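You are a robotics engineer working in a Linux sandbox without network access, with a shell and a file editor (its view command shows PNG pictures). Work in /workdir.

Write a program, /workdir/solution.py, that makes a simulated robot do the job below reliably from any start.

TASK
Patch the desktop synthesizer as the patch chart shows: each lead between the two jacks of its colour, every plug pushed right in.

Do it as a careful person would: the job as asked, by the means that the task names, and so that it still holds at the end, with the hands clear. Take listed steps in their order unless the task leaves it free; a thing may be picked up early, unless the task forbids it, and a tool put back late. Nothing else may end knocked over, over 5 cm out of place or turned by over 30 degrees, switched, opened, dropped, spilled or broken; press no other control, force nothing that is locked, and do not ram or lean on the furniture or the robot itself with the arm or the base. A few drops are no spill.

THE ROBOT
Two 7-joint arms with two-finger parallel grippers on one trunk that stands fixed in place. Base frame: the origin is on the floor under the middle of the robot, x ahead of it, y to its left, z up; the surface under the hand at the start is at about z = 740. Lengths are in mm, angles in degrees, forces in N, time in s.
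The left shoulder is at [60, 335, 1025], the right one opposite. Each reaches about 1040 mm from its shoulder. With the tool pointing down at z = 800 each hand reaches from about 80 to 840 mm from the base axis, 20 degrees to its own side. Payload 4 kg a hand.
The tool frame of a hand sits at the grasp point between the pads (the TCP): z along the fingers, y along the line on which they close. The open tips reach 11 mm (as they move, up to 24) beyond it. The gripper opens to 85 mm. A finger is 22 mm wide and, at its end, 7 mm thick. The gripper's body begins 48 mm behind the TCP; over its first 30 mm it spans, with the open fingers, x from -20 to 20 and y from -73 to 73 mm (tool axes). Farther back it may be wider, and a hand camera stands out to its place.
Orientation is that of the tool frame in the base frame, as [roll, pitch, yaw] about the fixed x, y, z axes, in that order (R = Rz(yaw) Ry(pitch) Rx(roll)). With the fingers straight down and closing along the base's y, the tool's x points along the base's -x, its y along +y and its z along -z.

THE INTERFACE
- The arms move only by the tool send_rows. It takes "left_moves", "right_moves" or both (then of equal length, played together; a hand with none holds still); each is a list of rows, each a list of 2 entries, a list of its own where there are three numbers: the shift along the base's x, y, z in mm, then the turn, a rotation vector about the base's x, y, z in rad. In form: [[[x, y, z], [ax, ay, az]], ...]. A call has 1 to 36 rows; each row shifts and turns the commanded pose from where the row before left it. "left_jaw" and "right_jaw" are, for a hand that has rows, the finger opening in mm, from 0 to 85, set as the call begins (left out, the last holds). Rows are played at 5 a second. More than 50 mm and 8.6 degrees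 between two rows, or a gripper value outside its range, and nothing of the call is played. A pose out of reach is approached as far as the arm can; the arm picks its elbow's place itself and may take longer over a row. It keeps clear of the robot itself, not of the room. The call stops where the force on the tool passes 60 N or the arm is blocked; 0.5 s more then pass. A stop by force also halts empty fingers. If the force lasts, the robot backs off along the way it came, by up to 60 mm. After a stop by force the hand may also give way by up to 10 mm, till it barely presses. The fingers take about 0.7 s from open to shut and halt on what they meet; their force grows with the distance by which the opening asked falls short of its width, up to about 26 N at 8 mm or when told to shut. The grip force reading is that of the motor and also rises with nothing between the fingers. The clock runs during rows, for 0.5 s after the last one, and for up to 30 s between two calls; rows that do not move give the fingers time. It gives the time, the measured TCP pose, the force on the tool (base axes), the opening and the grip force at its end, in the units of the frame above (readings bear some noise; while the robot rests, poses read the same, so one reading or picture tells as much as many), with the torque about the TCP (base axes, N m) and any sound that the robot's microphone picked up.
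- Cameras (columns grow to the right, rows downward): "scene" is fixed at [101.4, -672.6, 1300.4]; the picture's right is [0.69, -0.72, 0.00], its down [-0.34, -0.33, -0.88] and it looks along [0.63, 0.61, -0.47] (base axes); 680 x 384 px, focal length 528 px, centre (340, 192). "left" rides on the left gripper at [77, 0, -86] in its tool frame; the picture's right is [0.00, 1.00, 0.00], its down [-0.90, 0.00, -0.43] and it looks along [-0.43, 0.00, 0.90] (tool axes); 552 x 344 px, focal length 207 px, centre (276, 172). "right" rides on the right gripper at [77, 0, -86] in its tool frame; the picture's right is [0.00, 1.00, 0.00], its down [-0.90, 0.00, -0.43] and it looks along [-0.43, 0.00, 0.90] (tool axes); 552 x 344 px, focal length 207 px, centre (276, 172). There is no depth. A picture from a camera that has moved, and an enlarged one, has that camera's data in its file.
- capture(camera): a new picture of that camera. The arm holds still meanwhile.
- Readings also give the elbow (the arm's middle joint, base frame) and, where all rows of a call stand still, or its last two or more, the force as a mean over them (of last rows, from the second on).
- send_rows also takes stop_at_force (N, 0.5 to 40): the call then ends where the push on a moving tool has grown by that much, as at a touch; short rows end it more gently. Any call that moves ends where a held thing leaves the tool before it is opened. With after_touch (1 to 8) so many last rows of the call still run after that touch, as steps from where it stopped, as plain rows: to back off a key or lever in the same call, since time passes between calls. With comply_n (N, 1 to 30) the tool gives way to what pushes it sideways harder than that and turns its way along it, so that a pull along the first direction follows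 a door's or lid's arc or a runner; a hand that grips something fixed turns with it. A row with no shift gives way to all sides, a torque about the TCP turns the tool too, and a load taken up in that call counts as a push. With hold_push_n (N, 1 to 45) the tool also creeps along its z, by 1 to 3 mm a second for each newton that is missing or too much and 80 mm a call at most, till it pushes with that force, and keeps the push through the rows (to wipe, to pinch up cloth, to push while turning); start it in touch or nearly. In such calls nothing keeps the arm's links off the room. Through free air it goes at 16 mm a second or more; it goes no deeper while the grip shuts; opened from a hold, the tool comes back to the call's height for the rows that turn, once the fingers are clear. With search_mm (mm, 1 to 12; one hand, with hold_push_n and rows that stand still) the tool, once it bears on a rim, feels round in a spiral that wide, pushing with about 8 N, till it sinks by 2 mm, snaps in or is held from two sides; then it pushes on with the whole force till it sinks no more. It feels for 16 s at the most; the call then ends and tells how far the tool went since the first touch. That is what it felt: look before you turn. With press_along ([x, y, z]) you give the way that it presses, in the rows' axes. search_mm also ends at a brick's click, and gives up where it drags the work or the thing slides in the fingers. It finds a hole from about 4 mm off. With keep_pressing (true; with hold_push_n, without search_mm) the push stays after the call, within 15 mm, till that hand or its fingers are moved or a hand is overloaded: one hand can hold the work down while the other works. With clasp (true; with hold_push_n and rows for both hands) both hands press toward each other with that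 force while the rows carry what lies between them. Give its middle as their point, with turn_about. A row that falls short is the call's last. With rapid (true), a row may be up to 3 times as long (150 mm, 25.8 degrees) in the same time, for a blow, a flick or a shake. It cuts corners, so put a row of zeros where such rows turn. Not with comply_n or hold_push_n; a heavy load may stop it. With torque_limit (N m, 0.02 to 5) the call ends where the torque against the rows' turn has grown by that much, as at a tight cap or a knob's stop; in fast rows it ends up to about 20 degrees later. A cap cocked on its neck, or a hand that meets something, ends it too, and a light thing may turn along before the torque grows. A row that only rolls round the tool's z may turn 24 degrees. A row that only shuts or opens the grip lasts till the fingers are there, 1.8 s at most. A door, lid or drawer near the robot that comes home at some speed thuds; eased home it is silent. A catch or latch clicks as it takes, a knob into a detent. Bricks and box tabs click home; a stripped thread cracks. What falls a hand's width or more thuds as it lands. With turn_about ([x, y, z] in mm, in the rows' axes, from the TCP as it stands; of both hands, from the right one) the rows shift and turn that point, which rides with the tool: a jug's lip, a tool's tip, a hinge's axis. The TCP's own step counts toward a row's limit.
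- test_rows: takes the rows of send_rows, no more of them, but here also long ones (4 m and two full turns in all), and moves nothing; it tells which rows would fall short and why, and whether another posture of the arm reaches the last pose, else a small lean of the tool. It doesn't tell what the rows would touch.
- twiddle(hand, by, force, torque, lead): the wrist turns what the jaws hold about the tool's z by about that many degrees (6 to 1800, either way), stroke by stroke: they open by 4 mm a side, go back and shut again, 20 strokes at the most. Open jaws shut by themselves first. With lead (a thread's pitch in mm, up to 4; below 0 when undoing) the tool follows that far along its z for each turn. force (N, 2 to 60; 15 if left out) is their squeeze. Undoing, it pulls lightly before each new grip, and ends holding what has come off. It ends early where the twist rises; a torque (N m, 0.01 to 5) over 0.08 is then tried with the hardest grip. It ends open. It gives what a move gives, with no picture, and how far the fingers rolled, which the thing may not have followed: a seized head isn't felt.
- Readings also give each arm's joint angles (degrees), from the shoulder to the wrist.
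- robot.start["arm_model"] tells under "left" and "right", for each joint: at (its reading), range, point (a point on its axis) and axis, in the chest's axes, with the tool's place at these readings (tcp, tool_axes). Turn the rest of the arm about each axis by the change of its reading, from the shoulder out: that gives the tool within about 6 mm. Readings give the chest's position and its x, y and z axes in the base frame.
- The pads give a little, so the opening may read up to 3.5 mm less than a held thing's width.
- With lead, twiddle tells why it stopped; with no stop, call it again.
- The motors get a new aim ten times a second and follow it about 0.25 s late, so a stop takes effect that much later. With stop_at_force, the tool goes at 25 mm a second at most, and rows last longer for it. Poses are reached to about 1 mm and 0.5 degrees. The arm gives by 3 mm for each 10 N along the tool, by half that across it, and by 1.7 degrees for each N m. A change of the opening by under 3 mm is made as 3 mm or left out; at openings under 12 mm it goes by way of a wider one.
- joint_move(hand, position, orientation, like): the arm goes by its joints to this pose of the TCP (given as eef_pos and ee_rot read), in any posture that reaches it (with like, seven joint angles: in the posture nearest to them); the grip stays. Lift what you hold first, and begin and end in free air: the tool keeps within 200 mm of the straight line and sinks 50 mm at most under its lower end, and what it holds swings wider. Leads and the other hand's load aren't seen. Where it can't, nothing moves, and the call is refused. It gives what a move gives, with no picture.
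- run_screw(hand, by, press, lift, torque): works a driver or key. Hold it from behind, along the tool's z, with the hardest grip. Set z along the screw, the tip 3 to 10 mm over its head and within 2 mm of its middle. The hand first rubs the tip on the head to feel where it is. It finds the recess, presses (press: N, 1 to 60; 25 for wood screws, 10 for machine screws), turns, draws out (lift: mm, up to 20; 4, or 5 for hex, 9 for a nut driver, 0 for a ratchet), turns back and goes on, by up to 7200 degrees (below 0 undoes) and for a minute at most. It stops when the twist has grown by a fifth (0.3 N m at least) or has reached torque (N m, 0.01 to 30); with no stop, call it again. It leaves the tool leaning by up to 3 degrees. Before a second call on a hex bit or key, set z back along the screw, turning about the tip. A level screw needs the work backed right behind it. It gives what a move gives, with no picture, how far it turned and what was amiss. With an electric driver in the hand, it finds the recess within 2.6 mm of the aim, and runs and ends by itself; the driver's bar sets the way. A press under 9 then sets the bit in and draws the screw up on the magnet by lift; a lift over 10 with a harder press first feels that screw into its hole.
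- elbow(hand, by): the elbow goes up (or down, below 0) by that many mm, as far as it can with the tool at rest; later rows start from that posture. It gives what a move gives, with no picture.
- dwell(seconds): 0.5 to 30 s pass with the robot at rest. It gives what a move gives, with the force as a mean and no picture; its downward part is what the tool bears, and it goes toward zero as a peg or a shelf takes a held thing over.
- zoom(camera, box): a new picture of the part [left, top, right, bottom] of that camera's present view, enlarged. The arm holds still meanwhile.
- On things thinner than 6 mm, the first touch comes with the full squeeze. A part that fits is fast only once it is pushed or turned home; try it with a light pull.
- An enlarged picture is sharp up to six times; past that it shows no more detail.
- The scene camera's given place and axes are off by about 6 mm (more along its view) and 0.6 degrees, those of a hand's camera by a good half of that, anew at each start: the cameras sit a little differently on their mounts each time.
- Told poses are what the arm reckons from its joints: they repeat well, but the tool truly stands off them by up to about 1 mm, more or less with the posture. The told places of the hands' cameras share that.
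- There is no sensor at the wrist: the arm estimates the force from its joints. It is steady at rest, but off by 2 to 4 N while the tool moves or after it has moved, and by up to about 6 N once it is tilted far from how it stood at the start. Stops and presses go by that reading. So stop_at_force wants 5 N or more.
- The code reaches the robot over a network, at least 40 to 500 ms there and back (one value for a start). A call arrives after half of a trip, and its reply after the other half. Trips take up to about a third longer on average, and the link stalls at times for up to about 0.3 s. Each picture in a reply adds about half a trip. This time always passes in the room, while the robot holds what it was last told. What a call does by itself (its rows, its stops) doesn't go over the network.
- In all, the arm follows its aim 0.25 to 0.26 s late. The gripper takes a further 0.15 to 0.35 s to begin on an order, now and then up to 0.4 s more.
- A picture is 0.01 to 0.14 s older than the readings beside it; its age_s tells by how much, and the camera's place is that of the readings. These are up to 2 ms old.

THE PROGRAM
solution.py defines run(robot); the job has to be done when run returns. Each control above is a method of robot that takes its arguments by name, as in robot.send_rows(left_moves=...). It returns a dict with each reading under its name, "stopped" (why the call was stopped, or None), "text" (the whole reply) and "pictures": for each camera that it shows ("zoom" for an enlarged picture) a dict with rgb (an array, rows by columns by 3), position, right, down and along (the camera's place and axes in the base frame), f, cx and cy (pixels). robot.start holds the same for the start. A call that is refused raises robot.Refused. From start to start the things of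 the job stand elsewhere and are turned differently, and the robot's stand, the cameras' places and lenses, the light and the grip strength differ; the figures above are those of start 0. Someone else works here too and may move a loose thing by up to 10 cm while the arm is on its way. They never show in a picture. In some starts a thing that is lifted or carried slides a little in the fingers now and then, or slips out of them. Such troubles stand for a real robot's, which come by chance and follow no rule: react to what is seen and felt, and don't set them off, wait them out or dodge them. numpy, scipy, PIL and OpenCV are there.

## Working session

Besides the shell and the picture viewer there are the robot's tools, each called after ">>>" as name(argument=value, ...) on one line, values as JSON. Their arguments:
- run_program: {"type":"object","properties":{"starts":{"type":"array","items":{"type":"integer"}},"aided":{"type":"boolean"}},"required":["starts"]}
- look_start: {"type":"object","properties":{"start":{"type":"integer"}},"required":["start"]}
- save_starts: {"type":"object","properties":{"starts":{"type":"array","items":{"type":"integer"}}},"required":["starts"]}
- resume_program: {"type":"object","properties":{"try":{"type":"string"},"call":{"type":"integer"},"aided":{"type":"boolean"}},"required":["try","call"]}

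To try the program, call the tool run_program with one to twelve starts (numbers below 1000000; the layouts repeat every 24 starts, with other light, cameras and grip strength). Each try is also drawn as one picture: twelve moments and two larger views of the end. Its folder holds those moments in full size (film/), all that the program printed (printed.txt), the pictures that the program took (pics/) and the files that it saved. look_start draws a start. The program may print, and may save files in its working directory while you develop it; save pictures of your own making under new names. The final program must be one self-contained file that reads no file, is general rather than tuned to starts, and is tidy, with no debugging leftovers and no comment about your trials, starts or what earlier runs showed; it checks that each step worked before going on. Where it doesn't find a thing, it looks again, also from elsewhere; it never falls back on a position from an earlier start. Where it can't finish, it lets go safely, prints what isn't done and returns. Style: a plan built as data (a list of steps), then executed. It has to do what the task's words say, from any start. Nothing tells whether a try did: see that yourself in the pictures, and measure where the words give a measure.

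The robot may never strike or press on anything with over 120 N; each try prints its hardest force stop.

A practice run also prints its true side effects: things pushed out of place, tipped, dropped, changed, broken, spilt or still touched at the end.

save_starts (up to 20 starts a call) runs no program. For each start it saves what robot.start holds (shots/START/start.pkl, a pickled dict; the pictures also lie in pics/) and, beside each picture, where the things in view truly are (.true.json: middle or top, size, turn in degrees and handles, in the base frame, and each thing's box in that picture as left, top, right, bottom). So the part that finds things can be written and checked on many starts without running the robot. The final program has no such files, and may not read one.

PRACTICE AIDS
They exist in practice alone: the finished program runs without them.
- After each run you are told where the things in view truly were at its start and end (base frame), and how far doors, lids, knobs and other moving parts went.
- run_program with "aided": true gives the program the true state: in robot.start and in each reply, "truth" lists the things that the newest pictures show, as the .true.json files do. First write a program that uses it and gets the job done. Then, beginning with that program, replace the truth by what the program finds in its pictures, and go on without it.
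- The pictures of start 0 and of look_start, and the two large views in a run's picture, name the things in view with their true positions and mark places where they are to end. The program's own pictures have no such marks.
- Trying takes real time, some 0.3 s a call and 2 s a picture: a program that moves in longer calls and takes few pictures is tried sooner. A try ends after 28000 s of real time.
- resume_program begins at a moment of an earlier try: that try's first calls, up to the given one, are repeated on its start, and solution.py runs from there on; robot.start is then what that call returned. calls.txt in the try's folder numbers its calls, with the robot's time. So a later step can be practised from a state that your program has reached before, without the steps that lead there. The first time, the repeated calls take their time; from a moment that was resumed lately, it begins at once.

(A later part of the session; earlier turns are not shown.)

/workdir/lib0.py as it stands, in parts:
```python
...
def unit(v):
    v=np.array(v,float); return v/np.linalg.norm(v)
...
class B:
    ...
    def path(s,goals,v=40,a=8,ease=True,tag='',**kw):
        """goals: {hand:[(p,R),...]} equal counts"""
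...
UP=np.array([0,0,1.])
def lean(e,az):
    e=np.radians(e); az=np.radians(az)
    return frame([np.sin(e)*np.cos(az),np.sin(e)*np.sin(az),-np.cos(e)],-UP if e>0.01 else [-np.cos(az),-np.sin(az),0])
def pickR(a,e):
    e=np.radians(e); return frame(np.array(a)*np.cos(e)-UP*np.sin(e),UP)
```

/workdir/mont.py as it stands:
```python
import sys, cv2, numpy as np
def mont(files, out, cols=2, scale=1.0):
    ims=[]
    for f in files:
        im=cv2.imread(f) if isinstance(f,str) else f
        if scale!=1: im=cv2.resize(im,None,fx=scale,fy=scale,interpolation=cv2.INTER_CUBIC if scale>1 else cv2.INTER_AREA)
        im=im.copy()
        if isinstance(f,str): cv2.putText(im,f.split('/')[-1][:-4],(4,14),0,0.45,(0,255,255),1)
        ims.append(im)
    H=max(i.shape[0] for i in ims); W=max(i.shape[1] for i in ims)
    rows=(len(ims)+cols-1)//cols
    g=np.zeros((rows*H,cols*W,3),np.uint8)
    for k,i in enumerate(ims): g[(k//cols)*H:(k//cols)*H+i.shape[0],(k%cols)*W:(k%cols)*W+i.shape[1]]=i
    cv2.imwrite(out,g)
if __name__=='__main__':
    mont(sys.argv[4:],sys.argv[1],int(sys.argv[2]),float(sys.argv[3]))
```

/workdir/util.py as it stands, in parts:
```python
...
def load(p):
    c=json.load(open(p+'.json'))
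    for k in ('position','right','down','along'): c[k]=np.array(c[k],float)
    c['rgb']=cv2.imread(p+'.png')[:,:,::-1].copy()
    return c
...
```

>>> resume_program(try="runs/007_start0", call=5, aided=true)

```text
start 0: the program ran to its end; ended at 27 s after 21 calls; force stops 0; side effects: patch green a is still touched; picture: runs/008_start0/film.png
truly, at the start (base frame, mm): red synth lead middle [660.0, -328.0, 756.0]; red patch plug middle [640.0, -220.0, 760.0], turned -178.0 degrees; red patch plug middle [678.0, -220.0, 760.0], turned 0.0 degrees; blue synth lead middle [730.0, 365.0, 756.0]; blue patch plug middle [712.0, 256.0, 760.0], turned 178.0 degrees; blue patch plug middle [750.0, 257.0, 760.0], turned 2.0 degrees; yellow synth lead middle [812.0, -327.0, 756.0]; yellow patch plug middle [792.0, -219.0, 760.0], turned -178.0 degrees; yellow patch plug middle [830.0, -219.0, 760.0], turned 0.0 degrees; green synth lead middle [578.0, 363.0, 756.0]; green patch plug middle [560.0, 255.0, 760.0], turned 178.0 degrees; green patch plug middle [598.0, 255.0, 760.0], turned 3.0 degrees; orange synth lead middle [806.0, 365.0, 756.0]; orange patch plug middle [788.0, 257.0, 760.0], turned 179.0 degrees; orange patch plug middle [826.0, 257.0, 760.0], turned 3.0 degrees; purple synth lead middle [736.0, -328.0, 756.0]
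truly, at the end (base frame, mm): red synth lead middle [660.0, -328.0, 756.0]; red patch plug middle [640.0, -220.0, 760.0], turned -178.0 degrees; red patch plug middle [678.0, -220.0, 760.0], turned 0.0 degrees; blue synth lead middle [760.0, 390.0, 757.0]; blue patch plug middle [760.0, 262.0, 761.0], turned 33.0 degrees; blue patch plug middle [886.0, 358.0, 748.0], turned 179.0 degrees; yellow synth lead middle [812.0, -327.0, 756.0]; yellow patch plug middle [792.0, -219.0, 760.0], turned -179.0 degrees; yellow patch plug middle [830.0, -219.0, 760.0], turned 0.0 degrees; green synth lead middle [552.0, 397.0, 923.0]; green patch plug middle [559.0, 315.0, 1060.0], turned -171.0 degrees; green patch plug middle [615.0, 372.0, 765.0], turned -112.0 degrees; orange synth lead middle [839.0, 437.0, 759.0]; orange patch plug middle [805.0, 268.0, 762.0], turned 64.0 degrees; orange patch plug middle [966.0, 552.0, 748.0], turned -71.0 degrees; purple synth lead middle [736.0, -328.0, 756.0]
, 83.3, -36.7, 73.1, 130.0] None []
[('blue pat', [712.0, 256.0, 760.0]), ('blue pat', [750.0, 257.0, 760.0]), ('green pa', [560.0, 288.0, 880.0]), ('green pa', [601.0, 255.0, 760.0]), ('orange p', [788.0, 257.0, 760.0]), ('orange p', [826.0, 257.0, 760.0])]
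 t 20.4 left [560.2, 309.2, 927.4] [-179.9, -55.1, -90.5] F [0.8, 1.9, -1.6] w 11.6 25.4 q [-35.3, 49.8, -18.7, 81.6, -37.3, 77.1, 128.2] None []
[('blue pat', [712.0, 256.0, 760.0]), ('blue pat', [750.0, 257.0, 760.0]), ('green pa', [560.0, 295.0, 910.0]), ('green pa', [621.0, 262.0, 761.0]), ('orange p', [788.0, 257.0, 760.0]), ('orange p', [826.0, 257.0, 760.0])]
 t 21.7 left [559.6, 314.1, 957.4] [-179.9, -55.1, -90.4] F [2.1, 1.2, 0.2] w 11.6 26.4 q [-35.9, 47.4, -19.0, 80.0, -37.1, 80.2, 125.6] None []
[('blue pat', [717.0, 256.0, 761.0]), ('blue pat', [790.0, 264.0, 760.0]), ('green pa', [559.0, 299.0, 940.0]), ('green pa', [651.0, 289.0, 762.0]), ('orange p', [803.0, 259.0, 760.0]), ('orange p', [843.0, 260.0, 760.0])]
 t 23.2 left [559.9, 316.5, 987.2] [-179.7, -54.9, -90.8] F [1.4, 1.0, -0.8] w 11.6 25.5 q [-36.2, 45.2, -19.4, 77.9, -37.0, 83.4, 123.0] None []
[('blue pat', [717.0, 258.0, 760.0]), ('blue pat', [788.0, 267.0, 761.0]), ('green pa', [559.0, 302.0, 970.0]), ('green pa', [642.0, 312.0, 762.0]), ('orange p', [803.0, 262.0, 760.0]), ('orange p', [915.0, 293.0, 748.0])]
 t 24.6 left [559.0, 321.1, 1018.1] [-179.8, -54.9, -90.8] F [1.9, 0.9, -1.5] w 11.6 25.5 q [-36.7, 43.2, -19.8, 75.4, -37.1, 86.9, 120.2] None []
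[('blue pat', [714.0, 256.0, 763.0]), ('blue pat', [812.0, 277.0, 760.0]), ('green pa', [559.0, 307.0, 1001.0]), ('green pa', [661.0, 338.0, 762.0]), ('orange p', [827.0, 259.0, 761.0]), ('orange p', [976.0, 358.0, 747.0])]
 t 25.7 left [560.2, 326.0, 1046.7] [-180.0, -55.0, -90.1] F [0.7, 0.7, -0.9] w 11.6 25.7 q [-37.1, 41.7, -20.0, 72.7, -37.5, 90.1, 117.3] None []
[('blue pat', [731.0, 261.0, 760.0]), ('blue pat', [832.0, 302.0, 760.0]), ('green pa', [560.0, 311.0, 1029.0]), ('green pa', [635.0, 337.0, 763.0]), ('orange p', [815.0, 260.0, 762.0]), ('orange p', [1006.0, 429.0, 747.0])]
 t 27.0 left [559.6, 329.0, 1078.2] [180.0, -55.0, -90.6] F [1.4, 1.4, 0.3] w 11.6 25.6 q [-37.3, 40.5, -20.5, 68.9, -37.7, 94.2, 114.2] None []
[('blue pat', [744.0, 258.0, 760.0]), ('blue pat', [883.0, 350.0, 748.0]), ('green pa', [559.0, 315.0, 1060.0]), ('green pa', [616.0, 369.0, 767.0]), ('orange p', [807.0, 264.0, 760.0]), ('orange p', [972.0, 538.0, 747.0])]
real 70.12964344024658
```

```bash
cd /workdir; P=runs/008_start0/pics; python3 mont.py v/a.png 3 1 $(ls $P/*.png | tail -9)
```

```text
(no output)
```

View /workdir/v/a.png

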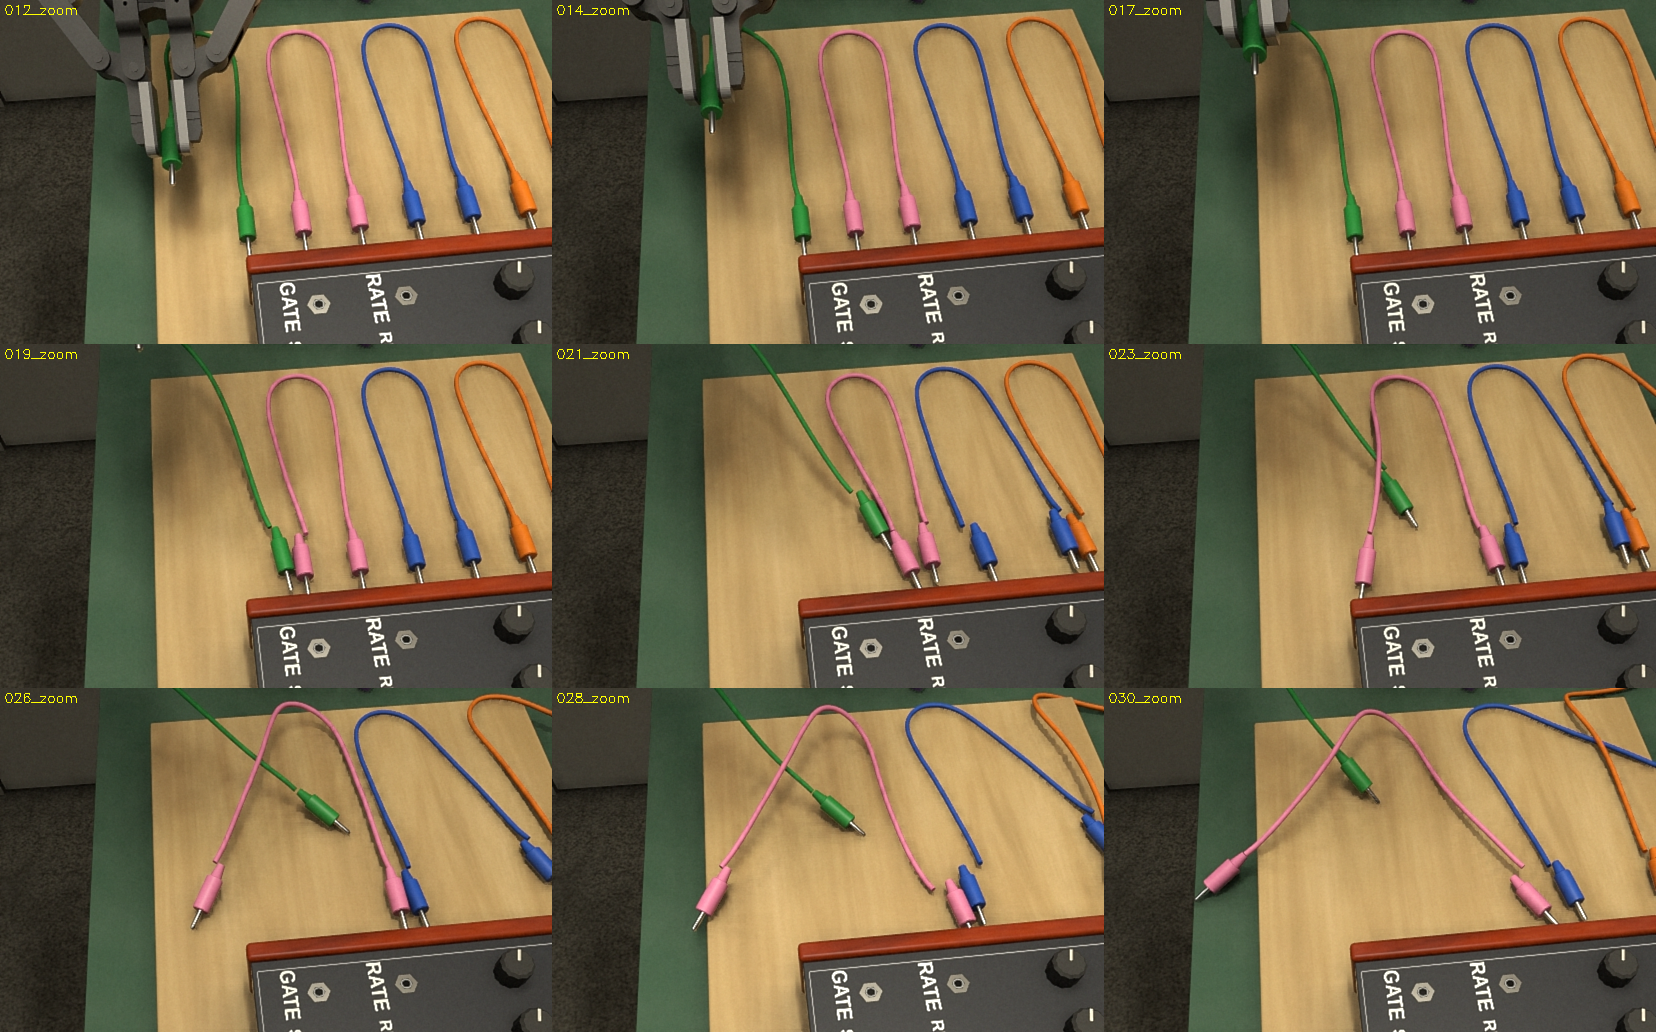

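```bash
cd /workdir; cat >> lib0.py <<'EOF'
SH={'left':np.array([60,335,1025.]),'right':np.array([60,-335,1025.])}
SG={'left':1,'right':-1}
def reach(h,p,R): return np.linalg.norm(np.array(p)-R[:,2]*309.5-SH[h])
def Rz(d): return Rot.from_euler('z',d,degrees=True).as_matrix()
def layout(truth):
    T={t['name']:np.array(t['centre']) for t in truth if 'lead' in t['name']}
    u=unit((T['yellow synth lead']-T['red synth lead'])+(T['orange synth lead']-T['green synth lead']))
    v=np.cross(UP,u)
    c=(T['red synth lead']+38*u+T['blue synth lead']-38*u)/2; c[2]=754
    return c,u,v
EOF
python3 - <<'EOF'
import pickle
for i in range(24):
    s=pickle.load(open(f'/workdir/shots/{i}/start.pkl','rb')); print(i,s['left_eef_pos'],s['right_eef_pos'],s['left_ee_rot'],s['right_ee_rot'],s['chest position'],[round(p['f']) for p in s['pictures'].values()])
EOF
cat lib0.py > solution.py; cat >> solution.py <<'EOF'
def run(robot):
    b=B(robot); t0=time.time(); print('wall',t0)
    c,u,v=layout(robot.start['truth'])
    mode={427:0,420:1}.get(round(robot.start['left_eef_pos'][0]))
    if mode is None: mode=2 if c[1]<50 else 3
    print('mode',mode,c,u)
    H=('left','right'); e=35
    for k in ([3,2,1,0] if mode in (0,1) else [0,1,2,3]):
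        G={}
        for h in H:
            s=SG[h]; a=-s*v
            if mode==2:
                P=c+u*(-114+76*k)+v*s*426
                R=lean(20 if k>1 else 0.001,np.degrees(np.arctan2(u[1],u[0])))
                G[h]=(P-R@[11 if k>1 else 0,0,24],R,a,P)
            else:
                P=c+u*(-114+76*k+(19 if mode==3 else -19))+v*s*238
                for yaw in range(0,50,5):
                    a2=Rz(s*yaw)@a; R=pickR(a2,e); tcp=P-a2*2.5-R@[-11,0,24]
                    if reach(h,tcp+[0,0,50],R)<705: break
                print('yaw',yaw)
                G[h]=(tcp,R,a,P)
        b.path({h:[(G[h][0]+[0,0,100],G[h][1])] for h in H},left_jaw=26,right_jaw=26)
        b.path({h:[(G[h][0]+[0,0,30],G[h][1])] for h in H},v=30)
        for h in H: robot.capture(camera=h)
        b.path({h:[(G[h][0]+[0,0,0.3],G[h][1])] for h in H},v=8)
        b.r=robot.send_rows(left_moves=[[[0,0,0],[0,0,0]]],right_moves=[[[0,0,0],[0,0,0]]],left_jaw=0,right_jaw=0)
        goals={}
        for h in H:
            p,R,a,P=G[h]; s=SG[h]; R2=lean(35,-s*15)
            from scipy.spatial.transform import Slerp
            S=Slerp([0,1],Rot.from_matrix([R,R2])); M=lambda t:S(t).as_matrix()
            if mode==0: goals[h]=[(p+[0,0,60],R),(p+[0,0,200]-a*40,M(.4)),(p+[0,0,370]-a*40,R2)]
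            if mode==1: goals[h]=[(p+[0,0,40],M(.1)),(p+[0,0,110]-a*20,R2),(p+[0,0,370]-a*30,R2)]
            if mode==2: goals[h]=[(p+[0,0,60]+a*10,R),(p+[0,0,160]+a*70,R),(p+[0,0,260]+a*130,R)]
            if mode==3: goals[h]=[(p+[0,0,60],R),(p+[-50,0,200]-a*40,M(.2)),(p+[-70,0,380]-a*40,M(.7))]
        b.path(goals,v=48,a=8.4,tag='lift')
        r=robot.capture(camera='scene')
        print([(t['name'][:8],t['centre']) for t in r['truth'] if 'plug' in t['name']])
        b.path({h:[([400,SG[h]*330,1150],lean(35,-SG[h]*15))] for h in H},v=48)
        b.r=robot.send_rows(left_moves=[[[0,0,0],[0,0,0]]],right_moves=[[[0,0,0],[0,0,0]]],left_jaw=60,right_jaw=60)
    print('real',time.time()-t0)
EOF
```

```text
0 [427.0, 170.5, 1104.6] [501.6, -209.3, 1047.1] [-179.9, -0.1, -179.9] [180.0, 0.0, 179.9] [-0.0, 0.1, 1024.8] [528, 207, 207]
1 [419.9, 186.7, 1078.2] [479.9, -254.3, 1038.7] [180.0, -0.2, 179.7] [179.9, 0.0, 180.0] [-0.1, -0.1, 1024.9] [528, 207, 207]
2 [395.8, 234.6, 1110.0] [440.2, -132.1, 1047.8] [180.0, 0.0, 180.0] [-180.0, -0.1, 180.0] [-0.1, 0.1, 1024.6] [476, 207, 207]
3 [500.5, 211.3, 1011.4] [504.9, -200.1, 1036.2] [180.0, 0.0, 179.9] [180.0, 0.0, 180.0] [0.1, -0.1, 1024.6] [528, 207, 207]
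4 [465.7, 280.4, 1080.7] [524.8, -141.3, 1017.5] [-180.0, 0.0, 179.9] [179.8, 0.0, 179.8] [-0.1, 0.1, 1024.8] [514, 207, 207]
5 [495.0, 225.1, 1014.4] [502.6, -206.0, 1045.0] [-179.9, 0.0, -179.9] [-179.9, 0.0, 179.9] [0.1, -0.2, 1024.7] [528, 207, 207]
6 [515.4, 171.8, 1013.9] [475.2, -263.9, 1075.9] [179.9, 0.1, 179.9] [180.0, 0.0, 179.9] [0.1, -0.3, 1024.8] [528, 207, 207]
7 [441.3, 129.0, 1118.8] [497.5, -218.4, 1063.5] [-180.0, 0.0, 180.0] [-180.0, 0.0, 180.0] [0.1, 0.0, 1024.8] [528, 207, 207]
8 [461.5, 286.8, 1036.8] [439.3, -136.7, 1105.5] [180.0, 0.0, 180.0] [-180.0, 0.0, 179.9] [0.1, -0.0, 1024.9] [528, 207, 207]
9 [438.8, 136.6, 1109.1] [404.9, -218.5, 1095.1] [179.9, -0.1, 179.9] [-180.0, 0.1, 179.9] [-0.1, -0.1, 1024.7] [528, 207, 207]
10 [297.5, 584.3, 1068.4] [510.6, -186.1, 1014.7] [-180.0, 0.0, -180.0] [180.0, 0.0, 180.0] [0.1, 0.1, 1024.9] [528, 207, 207]
11 [428.8, 166.9, 1062.8] [488.5, -238.8, 1052.8] [180.0, 0.0, 179.9] [-180.0, 0.0, 179.9] [0.1, 0.1, 1024.9] [528, 207, 207]
12 [445.1, 115.3, 1113.9] [473.4, -267.1, 1026.2] [180.0, 0.0, 179.9] [180.0, 0.1, -180.0] [0.1, -0.1, 1024.7] [510, 207, 207]
13 [524.4, 141.0, 1016.6] [476.7, -260.0, 1015.6] [180.0, 0.0, 179.8] [180.0, 0.0, -180.0] [-0.1, -0.0, 1024.7] [501, 207, 207]
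14 [511.0, 185.2, 1011.7] [466.2, -279.1, 1052.3] [180.0, 0.0, -180.0] [-180.0, 0.0, -180.0] [0.1, -0.0, 1024.5] [528, 207, 207]
15 [427.7, 168.5, 1112.0] [421.1, -185.0, 1112.6] [-180.0, 0.0, -180.0] [180.0, 0.0, 180.0] [-0.0, 0.1, 1024.8] [495, 207, 207]
16 [524.2, 142.8, 1030.6] [405.6, -217.0, 1109.5] [-179.9, 0.1, 179.9] [-180.0, 0.1, 180.0] [-0.1, -0.0, 1024.9] [469, 207, 207]
17 [298.8, 583.4, 1068.7] [515.7, -170.8, 1040.6] [180.0, 0.0, -180.0] [180.0, 0.0, 180.0] [0.2, -0.0, 1025.0] [528, 207, 207]
18 [433.5, 153.4, 1092.7] [496.7, -219.9, 1027.2] [180.0, 0.0, 179.9] [179.9, 0.0, 179.9] [-0.0, -0.0, 1024.7] [528, 207, 207]
19 [424.5, 176.4, 1085.1] [398.7, -229.2, 1098.6] [180.0, 0.0, 180.0] [-180.0, 0.1, -180.0] [0.0, -0.0, 1024.8] [510, 207, 207]
20 [503.0, 205.2, 1033.1] [392.7, -239.8, 1108.4] [-180.0, -0.1, -180.0] [179.9, 0.1, 179.9] [0.0, 0.1, 1024.9] [528, 207, 207]
21 [505.9, 199.0, 1039.1] [420.7, -185.5, 1084.8] [-180.0, 0.0, 180.0] [180.0, 0.0, -180.0] [0.1, 0.0, 1024.6] [528, 207, 207]
22 [430.5, 626.8, 1048.4] [490.0, -235.5, 1022.7] [180.0, 0.0, 180.0] [-180.0, 0.1, 179.9] [0.1, 0.1, 1024.7] [528, 207, 207]
23 [476.3, 262.6, 1093.0] [442.5, -125.1, 1085.3] [180.0, 0.1, -180.0] [-180.0, 0.1, 180.0] [0.1, -0.1, 1024.7] [528, 207, 207]
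```

>>> run_program(starts=[0,1,5,3], aided=true)

```text
start 0: the program ran to its end; ended at 78 s after 40 calls; force stops 0; side effects: patch red a on the floor; patch red b on the floor; patch blue a on the floor; patch blue b on the floor; patch yellow a on the floor; patch yellow b on the floor; picture: runs/009_start0/film.png
truly, at the start (base frame, mm): red synth lead middle [660.0, -328.0, 756.0]; red patch plug middle [640.0, -220.0, 760.0], turned -178.0 degrees; red patch plug middle [678.0, -220.0, 760.0], turned 0.0 degrees; blue synth lead middle [730.0, 365.0, 756.0]; blue patch plug middle [712.0, 256.0, 760.0], turned 178.0 degrees; blue patch plug middle [750.0, 257.0, 760.0], turned 2.0 degrees; yellow synth lead middle [812.0, -327.0, 756.0]; yellow patch plug middle [792.0, -219.0, 760.0], turned -178.0 degrees; yellow patch plug middle [830.0, -219.0, 760.0], turned 0.0 degrees; green synth lead middle [578.0, 363.0, 756.0]; green patch plug middle [560.0, 255.0, 760.0], turned 178.0 degrees; green patch plug middle [598.0, 255.0, 760.0], turned 3.0 degrees; orange synth lead middle [806.0, 365.0, 756.0]; orange patch plug middle [788.0, 257.0, 760.0], turned 179.0 degrees; orange patch plug middle [826.0, 257.0, 760.0], turned 3.0 degrees; purple synth lead middle [736.0, -328.0, 756.0]
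truly, at the end (base frame, mm): blue synth lead middle [584.0, 664.0, 8.0]; blue patch plug middle [633.0, 581.0, 7.0], turned 65.0 degrees; blue patch plug middle [655.0, 590.0, 6.0], turned 53.0 degrees; green synth lead middle [418.0, 389.0, 20.0]; green patch plug middle [450.0, 319.0, 11.0], turned 132.0 degrees; green patch plug middle [440.0, 283.0, 6.0], turned -177.0 degrees
[-0.7, 0.1, 1.1] w 11.6 26.1 q [-45.0, 29.3, -75.9, 81.9, 38.0, 56.1, 163.2] None []
[('red patc', [657.0, -271.0, 1131.0]), ('red patc', [725.0, -326.0, 868.0]), ('blue pat', [592.0, 671.0, 5.0]), ('blue pat', [600.0, 686.0, 9.0]), ('green pa', [560.0, 255.0, 760.0]), ('green pa', [598.0, 255.0, 760.0]), ('white pa', [564.0, -221.0, 760.0]), ('white pa', [602.0, -221.0, 760.0]), ('pink pat', [653.0, 308.0, 1130.0]), ('pink pat', [692.0, 345.0, 863.0])]
 t 57.0 left [400.0, 329.6, 1150.4] [180.0, 35.1, 164.9] F [0.9, 0.4, 0.7] w 11.6 25.9 q [-101.9, 38.1, -138.0, 111.7, 39.6, 65.9, 153.7] None []
 t 57.0 right [400.2, -330.4, 1149.7] [179.9, 35.1, -165.1] F [-0.3, -0.1, 0.6] w 11.6 25.7 q [-103.7, 37.3, -137.7, 111.7, 38.2, 64.7, 155.3] None []
yaw 0
yaw 0
 t 63.5 left [560.5, 272.1, 876.2] [179.9, -54.9, -89.2] F [2.3, 2.1, -0.2] w 26.1 0.0 q [-51.1, 67.7, -59.3, 86.4, -1.0, 57.0, 101.2] None []
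 t 63.5 right [564.0, -236.9, 876.0] [179.7, -55.1, 90.7] F [0.4, 0.1, 0.3] w 25.5 0.0 q [-47.1, 66.8, -57.8, 87.3, -3.6, 54.2, 101.9] None []
 t 64.8 left [559.9, 270.3, 807.2] [179.9, -55.1, -89.9] F [1.9, 1.2, 0.6] w 26.1 0.0 q [-49.8, 74.7, -56.3, 85.9, 2.0, 53.1, 105.2] None []
 t 64.8 right [563.9, -236.2, 807.0] [179.7, -55.2, 90.8] F [0.1, 0.3, 0.0] w 25.5 0.0 q [-46.1, 73.8, -55.0, 87.2, -0.8, 49.8, 105.7] None []
 t 67.4 left [559.4, 271.9, 776.7] [179.9, -54.9, -89.3] F [2.2, 0.3, -0.4] w 26.1 0.1 q [-49.7, 77.6, -54.9, 85.7, 3.1, 51.0, 106.6] None []
 t 67.4 right [564.2, -236.0, 777.5] [-179.7, -54.7, 90.3] F [-0.6, 0.4, 0.7] w 25.5 0.0 q [-45.2, 76.5, -53.5, 86.3, 0.3, 48.4, 106.8] None []
lift t 73.6 left [559.6, 311.8, 1147.0] [179.8, 35.0, 164.8] F [-0.6, 0.5, 0.4] w 11.6 25.7 q [-68.8, 29.6, -98.8, 94.1, 40.1, 57.3, 161.2] None []
lift t 73.6 right [564.0, -276.9, 1146.1] [179.7, 35.0, -165.3] F [-0.8, -0.2, 1.1] w 11.6 26.5 q [-63.7, 24.3, -92.2, 93.7, 34.7, 53.9, 161.3] None []
[('blue pat', [633.0, 581.0, 7.0]), ('blue pat', [655.0, 590.0, 6.0]), ('green pa', [576.0, 307.0, 1131.0]), ('green pa', [647.0, 355.0, 867.0]), ('white pa', [581.0, -272.0, 1131.0]), ('white pa', [650.0, -301.0, 867.0]), ('pink pat', [563.0, 552.0, 9.0])]
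 t 76.1 left [400.1, 329.6, 1150.4] [-179.7, 34.9, 165.1] F [0.3, 0.8, 0.0] w 11.6 25.6 q [-103.2, 37.4, -137.6, 111.5, 38.0, 65.1, 155.3] None []
 t 76.1 right [399.8, -330.2, 1150.6] [180.0, 34.7, -165.2] F [0.0, 0.6, 0.7] w 11.6 25.3 q [-103.6, 37.0, -137.8, 111.3, 37.9, 65.2, 155.4] None []
real 234.2110505104065

start 1: the program ran to its end; ended at 89 s after 40 calls; force stops 0; side effects: patch blue a on the floor; patch blue b on the floor; patch yellow a on the floor; patch yellow b on the floor; patch green a on the floor; patch green b on the floor; picture: runs/009_start1/film.png
truly, at the start (base frame, mm): red synth lead middle [657.0, -328.0, 756.0]; red patch plug middle [638.0, -220.0, 760.0], turned -179.0 degrees; red patch plug middle [676.0, -220.0, 760.0], turned -1.0 degrees; blue synth lead middle [733.0, 365.0, 756.0]; blue patch plug middle [714.0, 257.0, 760.0], turned 178.0 degrees; blue patch plug middle [752.0, 257.0, 760.0], turned 1.0 degrees; yellow synth lead middle [809.0, -328.0, 756.0]; yellow patch plug middle [790.0, -220.0, 760.0], turned -179.0 degrees; yellow patch plug middle [828.0, -220.0, 760.0], turned -1.0 degrees; green synth lead middle [581.0, 365.0, 756.0]; green patch plug middle [562.0, 257.0, 760.0], turned 177.0 degrees; green patch plug middle [600.0, 257.0, 760.0], turned 2.0 degrees; orange synth lead middle [809.0, 365.0, 756.0]; orange patch plug middle [790.0, 257.0, 760.0], turned 178.0 degrees; orange patch plug middle [828.0, 257.0, 760.0], turned 2.0 degrees; purple synth lead middle [733.0, -328.0, 756.0]
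truly, at the end (base frame, mm): red synth lead middle [624.0, -364.0, 756.0]; red patch plug middle [606.0, -256.0, 760.0], turned -175.0 degrees; red patch plug middle [624.0, -257.0, 760.0], turned 6.0 degrees; green synth lead middle [429.0, 383.0, 17.0]; green patch plug middle [471.0, 322.0, 8.0], turned 155.0 degrees; green patch plug middle [470.0, 279.0, 6.0], turned -150.0 degrees
w 11.6 30.8 q [-49.0, 30.0, -77.5, 81.5, 36.6, 57.0, 167.1] None ['heard: thud, thud']
lift t 61.7 right [637.6, -264.8, 1147.4] [179.9, 35.0, -164.8] F [0.1, -0.7, -0.2] w 0.0 25.5 q [-42.9, 27.7, -73.1, 81.8, 35.4, 55.6, 164.0] None ['heard: thud, thud']
[('red patc', [606.0, -256.0, 760.0]), ('red patc', [624.0, -257.0, 760.0]), ('green pa', [562.0, 257.0, 760.0]), ('green pa', [600.0, 257.0, 760.0]), ('white pa', [485.0, -382.0, 7.0]), ('white pa', [496.0, -375.0, 6.0]), ('pink pat', [654.0, 298.0, 1131.0]), ('pink pat', [783.0, 309.0, 881.0])]
 t 64.8 left [400.4, 330.2, 1149.2] [-180.0, 35.0, 164.8] F [-0.8, 1.1, -0.1] w 11.6 31.4 q [-102.5, 37.8, -137.7, 111.8, 39.1, 65.4, 154.4] None []
 t 64.8 right [400.5, -330.0, 1149.2] [179.8, 35.1, -164.9] F [0.5, 0.2, -0.3] w 0.0 24.9 q [-104.2, 37.1, -137.7, 111.9, 37.6, 64.1, 156.0] None []
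yaw 0
yaw 0
 t 71.5 left [561.6, 272.2, 876.4] [179.3, -54.9, -89.3] F [0.4, 0.7, -2.7] w 26.4 0.0 q [-50.2, 67.3, -58.1, 85.3, -2.2, 58.2, 102.1] None []
 t 71.5 right [561.6, -235.1, 877.1] [179.7, -54.9, 90.3] F [0.4, 0.3, -0.1] w 26.0 0.1 q [-47.3, 66.1, -57.7, 88.4, -4.2, 53.2, 102.0] None []
 t 72.9 left [562.1, 272.2, 806.7] [-179.5, -55.1, -90.4] F [2.3, 0.3, -1.3] w 26.4 0.1 q [-49.5, 74.4, -55.3, 85.4, 0.8, 53.4, 106.5] None []
 t 72.9 right [562.0, -234.5, 806.5] [179.6, -55.0, 90.4] F [-0.2, -0.4, 0.3] w 26.0 0.0 q [-46.2, 73.4, -54.7, 88.2, -1.3, 48.6, 105.9] None []
 t 76.1 left [562.1, 272.4, 777.4] [179.9, -54.7, -89.8] F [1.0, 0.8, -1.9] w 26.4 0.0 q [-48.7, 77.0, -53.9, 84.7, 1.9, 52.0, 107.6] None []
 t 76.1 right [562.7, -235.9, 777.7] [-179.8, -55.3, 89.9] F [-0.1, 0.0, 1.8] w 26.0 0.0 q [-45.7, 76.7, -53.5, 87.0, -0.3, 47.8, 107.4] None []
lift t 84.8 left [561.9, 301.9, 1146.7] [179.9, 34.6, 165.0] F [-1.9, 0.9, -0.3] w 11.6 31.0 q [-66.9, 27.8, -96.2, 93.5, 38.1, 56.6, 161.6] None []
lift t 84.8 right [561.4, -265.0, 1147.2] [179.5, 35.0, -165.3] F [-0.2, 0.9, 1.1] w 0.0 24.6 q [-62.6, 23.4, -92.0, 93.9, 34.2, 53.7, 160.3] None []
[('red patc', [606.0, -256.0, 760.0]), ('red patc', [624.0, -257.0, 760.0]), ('green pa', [579.0, 297.0, 1130.0]), ('green pa', [685.0, 334.0, 874.0])]
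 t 87.4 left [399.6, 330.3, 1150.0] [179.7, 35.0, 165.0] F [-0.2, 0.0, -0.3] w 11.6 31.1 q [-102.2, 37.9, -138.1, 111.7, 39.6, 65.8, 153.6] None []
 t 87.4 right [399.5, -330.8, 1150.0] [-179.6, 35.1, -164.8] F [0.5, -0.1, -1.2] w 0.0 24.2 q [-103.4, 37.5, -138.1, 111.8, 38.8, 65.1, 154.8] None []
real 291.4867606163025

start 5: the program ran to its end; ended at 68 s after 40 calls; force stops 0; side effects: patch red a on the floor; patch red b on the floor; patch blue a on the floor; patch blue b on the floor; patch yellow a on the floor; patch yellow b on the floor; picture: runs/009_start5/film.png
truly, at the start (base frame, mm): red synth lead middle [648.0, -310.0, 756.0]; red patch plug middle [629.0, -202.0, 760.0], turned -179.0 degrees; red patch plug middle [667.0, -202.0, 760.0], turned -1.0 degrees; blue synth lead middle [724.0, 382.0, 756.0]; blue patch plug middle [705.0, 274.0, 760.0], turned 178.0 degrees; blue patch plug middle [743.0, 274.0, 760.0], turned 1.0 degrees; yellow synth lead middle [800.0, -310.0, 756.0]; yellow patch plug middle [781.0, -202.0, 760.0], turned -179.0 degrees; yellow patch plug middle [819.0, -202.0, 760.0], turned -1.0 degrees; green synth lead middle [572.0, 382.0, 756.0]; green patch plug middle [553.0, 274.0, 760.0], turned 177.0 degrees; green patch plug middle [591.0, 274.0, 760.0], turned 2.0 degrees; orange synth lead middle [800.0, 382.0, 756.0]; orange patch plug middle [781.0, 274.0, 760.0], turned 178.0 degrees; orange patch plug middle [819.0, 274.0, 760.0], turned 2.0 degrees; purple synth lead middle [724.0, -310.0, 756.0]
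truly, at the end (base frame, mm): blue patch plug middle [346.0, 898.0, 6.0], turned 28.0 degrees; orange synth lead middle [708.0, 418.0, 757.0]; orange patch plug middle [541.0, 487.0, 749.0], turned -142.0 degrees; orange patch plug middle [887.0, 420.0, 747.0], turned -52.0 degrees
5, 332.1, 1040.6] [179.8, 19.8, 179.6] F [0.5, -1.1, 0.8] w 0.0 18.4 q [-25.2, 49.3, -65.7, 58.4, 52.7, 76.6, 153.7] None ['heard: thud, thud']
lift t 45.2 right [726.1, -259.8, 1040.3] [-180.0, 20.4, -179.9] F [0.7, -0.9, 0.7] w 2.8 24.2 q [-16.4, 47.4, -59.5, 58.1, 50.0, 74.9, 148.3] None ['heard: thud, thud']
[('yellow p', [781.0, -202.0, 760.0]), ('yellow p', [819.0, -202.0, 760.0]), ('orange p', [533.0, 485.0, 746.0]), ('orange p', [909.0, 441.0, 746.0]), ('purple p', [714.0, -220.0, 832.0]), ('purple p', [758.0, -268.0, 829.0])]
 t 48.6 left [399.8, 329.8, 1149.9] [180.0, 35.4, 164.9] F [1.8, -1.0, 0.4] w 0.0 18.0 q [-102.3, 38.3, -138.2, 112.1, 39.7, 65.4, 153.5] None []
 t 48.6 right [399.6, -331.0, 1149.4] [-179.9, 34.7, -165.2] F [1.4, 0.4, -1.1] w 2.8 25.1 q [-106.4, 35.8, -137.7, 111.6, 35.9, 63.5, 157.7] None []
 t 54.3 left [802.1, 461.5, 878.8] [-179.6, 20.0, -179.6] F [0.4, -0.2, 2.9] w 26.2 0.1 q [-30.0, 67.2, -60.7, 49.4, 57.9, 65.1, 167.0] None []
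 t 54.3 right [801.7, -389.5, 880.3] [179.8, 20.2, 179.9] F [1.3, -0.7, 0.5] w 26.2 0.0 q [-24.3, 64.4, -56.3, 53.5, 56.2, 62.6, 159.5] None []
 t 55.5 left [802.3, 461.9, 810.6] [179.7, 19.8, -179.9] F [1.6, 0.6, 2.4] w 26.2 0.1 q [-30.5, 71.8, -58.9, 53.3, 62.2, 59.1, 163.6] None []
 t 55.5 right [802.6, -389.4, 811.6] [-179.6, 19.9, -179.9] F [0.2, -2.5, -2.6] w 26.2 0.0 q [-24.4, 69.2, -54.7, 56.9, 60.8, 56.7, 155.9] None []
 t 58.2 left [801.7, 461.8, 781.1] [180.0, 20.1, 179.7] F [1.1, -1.3, 2.5] w 26.2 0.1 q [-30.9, 73.8, -57.7, 54.8, 63.1, 55.7, 163.1] None []
 t 58.2 right [801.5, -390.8, 780.1] [179.9, 20.1, 179.9] F [1.9, 0.3, 2.1] w 26.2 0.0 q [-24.8, 71.3, -53.2, 58.4, 61.9, 53.1, 154.6] None []
lift t 62.5 left [802.6, 332.1, 1040.4] [-180.0, 20.2, -179.9] F [0.8, -1.1, 0.6] w 0.0 18.6 q [-12.7, 58.0, -60.4, 31.5, 54.5, 84.0, 165.1] None []
lift t 62.5 right [801.7, -259.3, 1039.7] [179.9, 20.1, 179.9] F [0.6, 0.3, 0.8] w 2.8 24.7 q [-5.2, 57.8, -57.0, 30.1, 53.6, 84.4, 160.1] None []
[('blue pat', [346.0, 898.0, 6.0]), ('yellow p', [791.0, -230.0, 826.0]), ('yellow p', [821.0, -303.0, 838.0]), ('orange p', [515.0, 472.0, 746.0]), ('orange p', [876.0, 436.0, 746.0])]
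 t 66.2 left [399.5, 330.2, 1149.3] [179.7, 35.1, 164.8] F [1.9, -1.5, 0.8] w 0.0 19.0 q [-101.6, 38.3, -138.1, 111.9, 40.0, 66.1, 153.2] None []
 t 66.2 right [400.4, -330.4, 1149.6] [179.9, 34.9, -165.1] F [2.4, 1.2, -0.3] w 2.8 25.3 q [-103.7, 37.1, -137.7, 111.6, 38.0, 64.7, 155.5] None []
real 395.98483538627625

start 3: the program ran to its end; ended at 72 s after 40 calls; force stops 0; side effects: patch red a on the floor; patch red b on the floor; patch blue a on the floor; patch blue b on the floor; patch yellow a on the floor; patch yellow b on the floor; picture: runs/009_start3/film.png
truly, at the start (base frame, mm): red synth lead middle [644.0, -259.0, 756.0]; red patch plug middle [626.0, -150.0, 760.0], turned -179.0 degrees; red patch plug middle [664.0, -150.0, 760.0], turned -1.0 degrees; blue synth lead middle [724.0, 434.0, 756.0]; blue patch plug middle [705.0, 325.0, 760.0], turned 177.0 degrees; blue patch plug middle [742.0, 325.0, 760.0], turned 1.0 degrees; yellow synth lead middle [796.0, -259.0, 756.0]; yellow patch plug middle [778.0, -151.0, 760.0], turned -179.0 degrees; yellow patch plug middle [816.0, -151.0, 760.0], turned -1.0 degrees; green synth lead middle [572.0, 434.0, 756.0]; green patch plug middle [553.0, 326.0, 760.0], turned 177.0 degrees; green patch plug middle [590.0, 326.0, 760.0], turned 2.0 degrees; orange synth lead middle [800.0, 433.0, 756.0]; orange patch plug middle [781.0, 325.0, 760.0], turned 178.0 degrees; orange patch plug middle [818.0, 325.0, 760.0], turned 2.0 degrees; purple synth lead middle [720.0, -259.0, 756.0]
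truly, at the end (base frame, mm): green synth lead middle [701.0, 695.0, 7.0]; orange synth lead middle [499.0, 274.0, 19.0]; orange patch plug middle [465.0, 147.0, 8.0], turned 167.0 degrees; orange patch plug middle [600.0, 224.0, 7.0], turned -176.0 degrees; pink synth lead middle [643.0, 437.0, 6.0]
59.4] F [-0.9, -1.6, -0.6] w 11.6 30.4 q [-35.5, 42.2, -62.0, 44.8, 24.0, 88.5, 154.2] None []
lift t 48.4 right [670.4, -205.6, 1156.8] [161.1, 10.5, 162.8] F [0.1, 0.4, 1.0] w 11.6 30.9 q [-15.4, 40.4, -57.6, 45.0, 27.1, 86.9, 140.4] None []
[('blue pat', [736.0, 445.0, 858.0]), ('blue pat', [681.0, 376.0, 1136.0]), ('yellow p', [778.0, -151.0, 760.0]), ('yellow p', [816.0, -151.0, 760.0]), ('orange p', [781.0, 325.0, 760.0]), ('orange p', [818.0, 325.0, 760.0]), ('purple p', [730.0, -235.0, 858.0]), ('purple p', [681.0, -201.0, 1136.0])]
 t 51.6 left [400.0, 331.3, 1150.4] [-179.9, 35.0, 165.4] F [-2.7, -1.4, -0.5] w 11.6 30.4 q [-106.3, 36.1, -137.9, 111.6, 36.2, 63.5, 157.4] None []
 t 51.6 right [399.7, -330.3, 1150.4] [179.5, 34.8, -165.2] F [0.3, 2.4, -0.9] w 11.6 30.7 q [-105.4, 36.5, -137.6, 111.4, 36.2, 63.9, 157.4] None []
yaw 25
yaw 15
 t 58.3 left [810.5, 339.9, 876.2] [-179.3, -55.0, -65.8] F [-1.1, -2.4, -0.2] w 26.4 0.0 q [-34.2, 78.1, -54.5, 40.9, -2.2, 63.4, 87.3] None []
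 t 58.3 right [812.4, -166.8, 875.5] [179.9, -55.3, 74.9] F [1.4, 1.7, -0.5] w 26.1 0.0 q [-19.9, 78.6, -53.7, 39.1, -3.0, 61.2, 85.2] None []
 t 59.6 left [810.6, 339.9, 807.2] [180.0, -55.3, -65.2] F [-1.3, -2.7, 0.3] w 26.4 0.1 q [-34.0, 84.2, -54.0, 40.2, -2.0, 60.7, 91.8] None []
 t 59.6 right [811.7, -166.3, 806.7] [-179.9, -54.8, 74.8] F [2.0, 1.6, 0.4] w 26.1 0.0 q [-19.5, 84.2, -53.0, 38.6, -2.5, 58.4, 89.3] None []
 t 61.9 left [811.1, 339.3, 776.9] [179.6, -55.1, -65.0] F [-0.7, -3.4, -0.5] w 26.4 0.1 q [-33.3, 87.0, -53.6, 38.5, -1.8, 60.3, 93.4] None []
 t 61.9 right [812.4, -166.5, 777.3] [-180.0, -54.8, 74.9] F [1.3, 0.1, 0.8] w 26.1 0.0 q [-19.1, 87.0, -52.9, 37.3, -2.4, 57.7, 91.2] None []
lift t 67.2 left [741.2, 379.6, 1156.7] [-155.7, 12.4, -154.8] F [-0.5, -1.5, 0.0] w 11.2 31.1 q [-23.7, 49.1, -52.4, 25.2, 23.1, 92.2, 155.6] None []
lift t 67.2 right [742.0, -205.6, 1157.3] [157.5, 11.8, 157.6] F [2.1, 1.4, 1.0] w 11.6 31.2 q [-6.2, 47.6, -47.7, 26.2, 25.2, 89.9, 143.2] None []
[('yellow p', [783.0, -212.0, 859.0]), ('yellow p', [754.0, -202.0, 1138.0]), ('orange p', [712.0, 381.0, 869.0]), ('orange p', [754.0, 375.0, 1136.0])]
 t 70.9 left [400.3, 329.4, 1150.3] [-179.9, 35.0, 164.8] F [-1.8, -1.8, -0.6] w 11.2 30.9 q [-107.7, 35.3, -137.7, 111.5, 34.5, 62.5, 159.6] None []
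 t 70.9 right [399.4, -331.4, 1149.8] [-179.8, 34.8, -164.6] F [-0.1, 2.6, -0.6] w 11.6 31.7 q [-106.7, 35.9, -137.7, 111.5, 35.6, 63.3, 158.8] None []
real 242.34459233283997
```

```bash
cd /workdir; for s in 0 1 5 3; do echo "== $s"; grep -E "^wall|^mode|^\[|^lift|^real|^yaw" runs/009_start$s/printed.txt | sed -E "s/q \[[^]]*\]//; s/\.0//g; s/F \[[^]]*\]//" | cut -c1-400; done
```

```text
== 0
wall 1798128820.9056878
mode 0 [695.   18.5 754. ] [0.99996884 00789449 0.        ]
yaw 10
yaw 10
lift t 14.6 left [784.7, 312.5, 1145.7] [-179.9, 35.1, 165]  w 11.6 26  None []
lift t 14.6 right [789.3, -274.8, 1146.6] [-179.9, 35.2, -164.6]  w 11.6 25.7  None []
[('red patc', [640, -220, 760]), ('red patc', [678, -220, 760]), ('blue pat', [712, 256, 760]), ('blue pat', [750, 257, 760]), ('yellow p', [806, -270, 1132]), ('yellow p', [867, -227, 871]), ('green pa', [560, 255, 760]), ('green pa', [598, 255, 760]), ('orange p', [802, 309, 1130]), ('orange p', [868, 341, 864]), ('purple p', [716, -220, 760])]
yaw 0
yaw 0
lift t 34.2 left [711.5, 312.8, 1147.5] [179.8, 35, 165.4]  w 11.6 26.1  None []
lift t 34.2 right [716.9, -276, 1147] [179.7, 35.4, -165.2]  w 11.6 25.8  None []
[('red patc', [640, -220, 760]), ('red patc', [678, -220, 760]), ('blue pat', [728, 308, 1131]), ('blue pat', [831, 338, 874]), ('green pa', [560, 255, 760]), ('green pa', [598, 255, 760]), ('purple p', [734, -271, 1133]), ('purple p', [804, -308, 869]), ('white pa', [564, -221, 760]), ('white pa', [602, -221, 760])]
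yaw 0
yaw 0
lift t 54.2 left [635.1, 312.6, 1146.4] [180, 34.7, 164.8]  w 11.6 26.3  None []
lift t 54.2 right [640, -275.9, 1146.5] [180, 35.3, -165.1]  w 11.6 26.1  None []
[('red patc', [657, -271, 1131]), ('red patc', [725, -326, 868]), ('blue pat', [592, 671, 5]), ('blue pat', [600, 686, 9]), ('green pa', [560, 255, 760]), ('green pa', [598, 255, 760]), ('white pa', [564, -221, 760]), ('white pa', [602, -221, 760]), ('pink pat', [653, 308, 1130]), ('pink pat', [692, 345, 863])]
yaw 0
yaw 0
lift t 73.6 left [559.6, 311.8, 1147] [179.8, 35, 164.8]  w 11.6 25.7  None []
lift t 73.6 right [564, -276.9, 1146.1] [179.7, 35, -165.3]  w 11.6 26.5  None []
[('blue pat', [633, 581, 7]), ('blue pat', [655, 590, 6]), ('green pa', [576, 307, 1131]), ('green pa', [647, 355, 867]), ('white pa', [581, -272, 1131]), ('white pa', [650, -301, 867]), ('pink pat', [563, 552, 9])]
real 234.2110505104065
== 1
wall 1798128823237324
mode 1 [695.   18.5 754. ] [1. 0. 0.]
yaw 15
yaw 10
lift t 16.4 left [785.8, 301.3, 1146.3] [-180, 34.9, 165]  w 11.6 30.5  None []
lift t 16.4 right [787.2, -263.2, 1146] [-179.6, 35, -164.8]  w 11.6 30.5  None []
[('red patc', [638, -220, 760]), ('red patc', [676, -220, 760]), ('blue pat', [714, 257, 760]), ('blue pat', [752, 257, 760]), ('yellow p', [804, -260, 1129]), ('yellow p', [844, -217, 869]), ('green pa', [562, 257, 760]), ('green pa', [600, 257, 760]), ('orange p', [803, 296, 1132]), ('orange p', [841, 224, 878])]
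yaw 0
yaw 0
lift t 39.1 left [713.9, 302.1, 1146.8] [-179.7, 35.2, 165.1]  w 11.6 30.7  None []
lift t 39.1 right [713.7, -264.2, 1146.1] [179.7, 35, -165.3]  w 11.6 31.2  None []
[('red patc', [635, -227, 762]), ('red patc', [650, -224, 760]), ('blue pat', [731, 297, 1131]), ('blue pat', [831, 316, 873]), ('green pa', [562, 257, 760]), ('green pa', [600, 257, 760]), ('purple p', [730, -261, 1128]), ('purple p', [735, -226, 865]), ('white pa', [562, -220, 760]), ('white pa', [600, -220, 760])]
yaw 0
yaw 0
lift t 61.7 left [637.3, 302.7, 1147.9] [-180, 34.9, 164.9]  w 11.6 30.8  None ['heard: thud, thud']
lift t 61.7 right [637.6, -264.8, 1147.4] [179.9, 35, -164.8]  w 0 25.5  None ['heard: thud, thud']
[('red patc', [606, -256, 760]), ('red patc', [624, -257, 760]), ('green pa', [562, 257, 760]), ('green pa', [600, 257, 760]), ('white pa', [485, -382, 7]), ('white pa', [496, -375, 6]), ('pink pat', [654, 298, 1131]), ('pink pat', [783, 309, 881])]
yaw 0
yaw 0
lift t 84.8 left [561.9, 301.9, 1146.7] [179.9, 34.6, 165]  w 11.6 31  None []
lift t 84.8 right [561.4, -265, 1147.2] [179.5, 35, -165.3]  w 0 24.6  None []
[('red patc', [606, -256, 760]), ('red patc', [624, -257, 760]), ('green pa', [579, 297, 1130]), ('green pa', [685, 334, 874])]
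real 291.4867606163025
== 5
wall 1798128822.6398604
mode 2 [686.  36. 754.] [1. 0. 0.]
lift t 10.9 left [571.8, 330.8, 1038.1] [179.7, -0.2, 179.7]  w 2.8 24.5  None []
lift t 10.9 right [572.1, -258.7, 1037.3] [179.8, 0.2, -180]  w 2.8 25  None []
[('red patc', [629, -202, 760]), ('red patc', [667, -202, 760]), ('blue pat', [714, 275, 761]), ('yellow p', [781, -202, 760]), ('yellow p', [819, -202, 760]), ('green pa', [578, 319, 836]), ('green pa', [608, 299, 838]), ('orange p', [920, 282, 747]), ('purple p', [705, -202, 760]), ('purple p', [743, -202, 760])]
lift t 28.2 left [648.1, 331.8, 1038.6] [-179.8, 0.2, -180]  w 0 19.3  None []
lift t 28.2 right [647.5, -259.1, 1037.7] [179.8, 0, 180]  w 2.8 24.6  None []
[('red patc', [638, -211, 840]), ('red patc', [685, -280, 834]), ('blue pat', [495, 478, 526]), ('yellow p', [781, -202, 760]), ('yellow p', [819, -202, 760]), ('orange p', [544, 522, 746]), ('orange p', [917, 448, 746]), ('purple p', [705, -202, 760]), ('purple p', [743, -202, 760]), ('pink pat', [481, 458, 452])]
lift t 45.2 left [725.5, 332.1, 1040.6] [179.8, 19.8, 179.6]  w 0 18.4  None ['heard: thud, thud']
lift t 45.2 right [726.1, -259.8, 1040.3] [-180, 20.4, -179.9]  w 2.8 24.2  None ['heard: thud, thud']
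[('yellow p', [781, -202, 760]), ('yellow p', [819, -202, 760]), ('orange p', [533, 485, 746]), ('orange p', [909, 441, 746]), ('purple p', [714, -220, 832]), ('purple p', [758, -268, 829])]
lift t 62.5 left [802.6, 332.1, 1040.4] [-180, 20.2, -179.9]  w 0 18.6  None []
lift t 62.5 right [801.7, -259.3, 1039.7] [179.9, 20.1, 179.9]  w 2.8 24.7  None []
[('blue pat', [346, 898, 6]), ('yellow p', [791, -230, 826]), ('yellow p', [821, -303, 838]), ('orange p', [515, 472, 746]), ('orange p', [876, 436, 746])]
real 395.98483538627625
== 3
wall 1798128821.4069052
mode 3 [684.   87.5 754. ] [ 0.99999654 -00263157  0.        ]
yaw 0
yaw 0
lift t 12.3 left [520.5, 382.2, 1157.1] [-160.9, 10.1, -162.3]  w 11.6 30.8  None []
lift t 12.3 right [518.6, -206, 1156.9] [160.6, 10.7, 162.6]  w 11.6 30.5  None []
[('red patc', [626, -150, 760]), ('red patc', [664, -150, 760]), ('blue pat', [705, 325, 760]), ('blue pat', [742, 325, 760]), ('yellow p', [778, -151, 760]), ('yellow p', [816, -151, 760]), ('green pa', [540, 483, 870]), ('green pa', [531, 378, 1137]), ('orange p', [781, 325, 760]), ('purple p', [702, -151, 760])]
yaw 0
yaw 0
lift t 30.7 left [595.8, 381.7, 1156.9] [-160.9, 10.2, -162.8]  w 11.6 31.1  None []
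lift t 30.7 right [594.6, -205.7, 1156.6] [161.1, 10.5, 162.7]  w 11.6 30.7  None []
[('red patc', [660, -211, 859]), ('red patc', [605, -201, 1136]), ('blue pat', [705, 325, 760]), ('blue pat', [742, 325, 760]), ('yellow p', [778, -151, 760]), ('yellow p', [816, -151, 760]), ('orange p', [781, 325, 760]), ('orange p', [818, 325, 760]), ('purple p', [702, -151, 760]), ('purple p', [740, -151, 760])]
yaw 10
yaw 0
lift t 48.4 left [669.4, 379.9, 1156.3] [-158.7, 11, -159.4]  w 11.6 30.4  None []
lift t 48.4 right [670.4, -205.6, 1156.8] [161.1, 10.5, 162.8]  w 11.6 30.9  None []
[('blue pat', [736, 445, 858]), ('blue pat', [681, 376, 1136]), ('yellow p', [778, -151, 760]), ('yellow p', [816, -151, 760]), ('orange p', [781, 325, 760]), ('orange p', [818, 325, 760]), ('purple p', [730, -235, 858]), ('purple p', [681, -201, 1136])]
yaw 25
yaw 15
lift t 67.2 left [741.2, 379.6, 1156.7] [-155.7, 12.4, -154.8]  w 11.2 31.1  None []
lift t 67.2 right [742, -205.6, 1157.3] [157.5, 11.8, 157.6]  w 11.6 31.2  None []
[('yellow p', [783, -212, 859]), ('yellow p', [754, -202, 1138]), ('orange p', [712, 381, 869]), ('orange p', [754, 375, 1136])]
real 242.34459233283997
```

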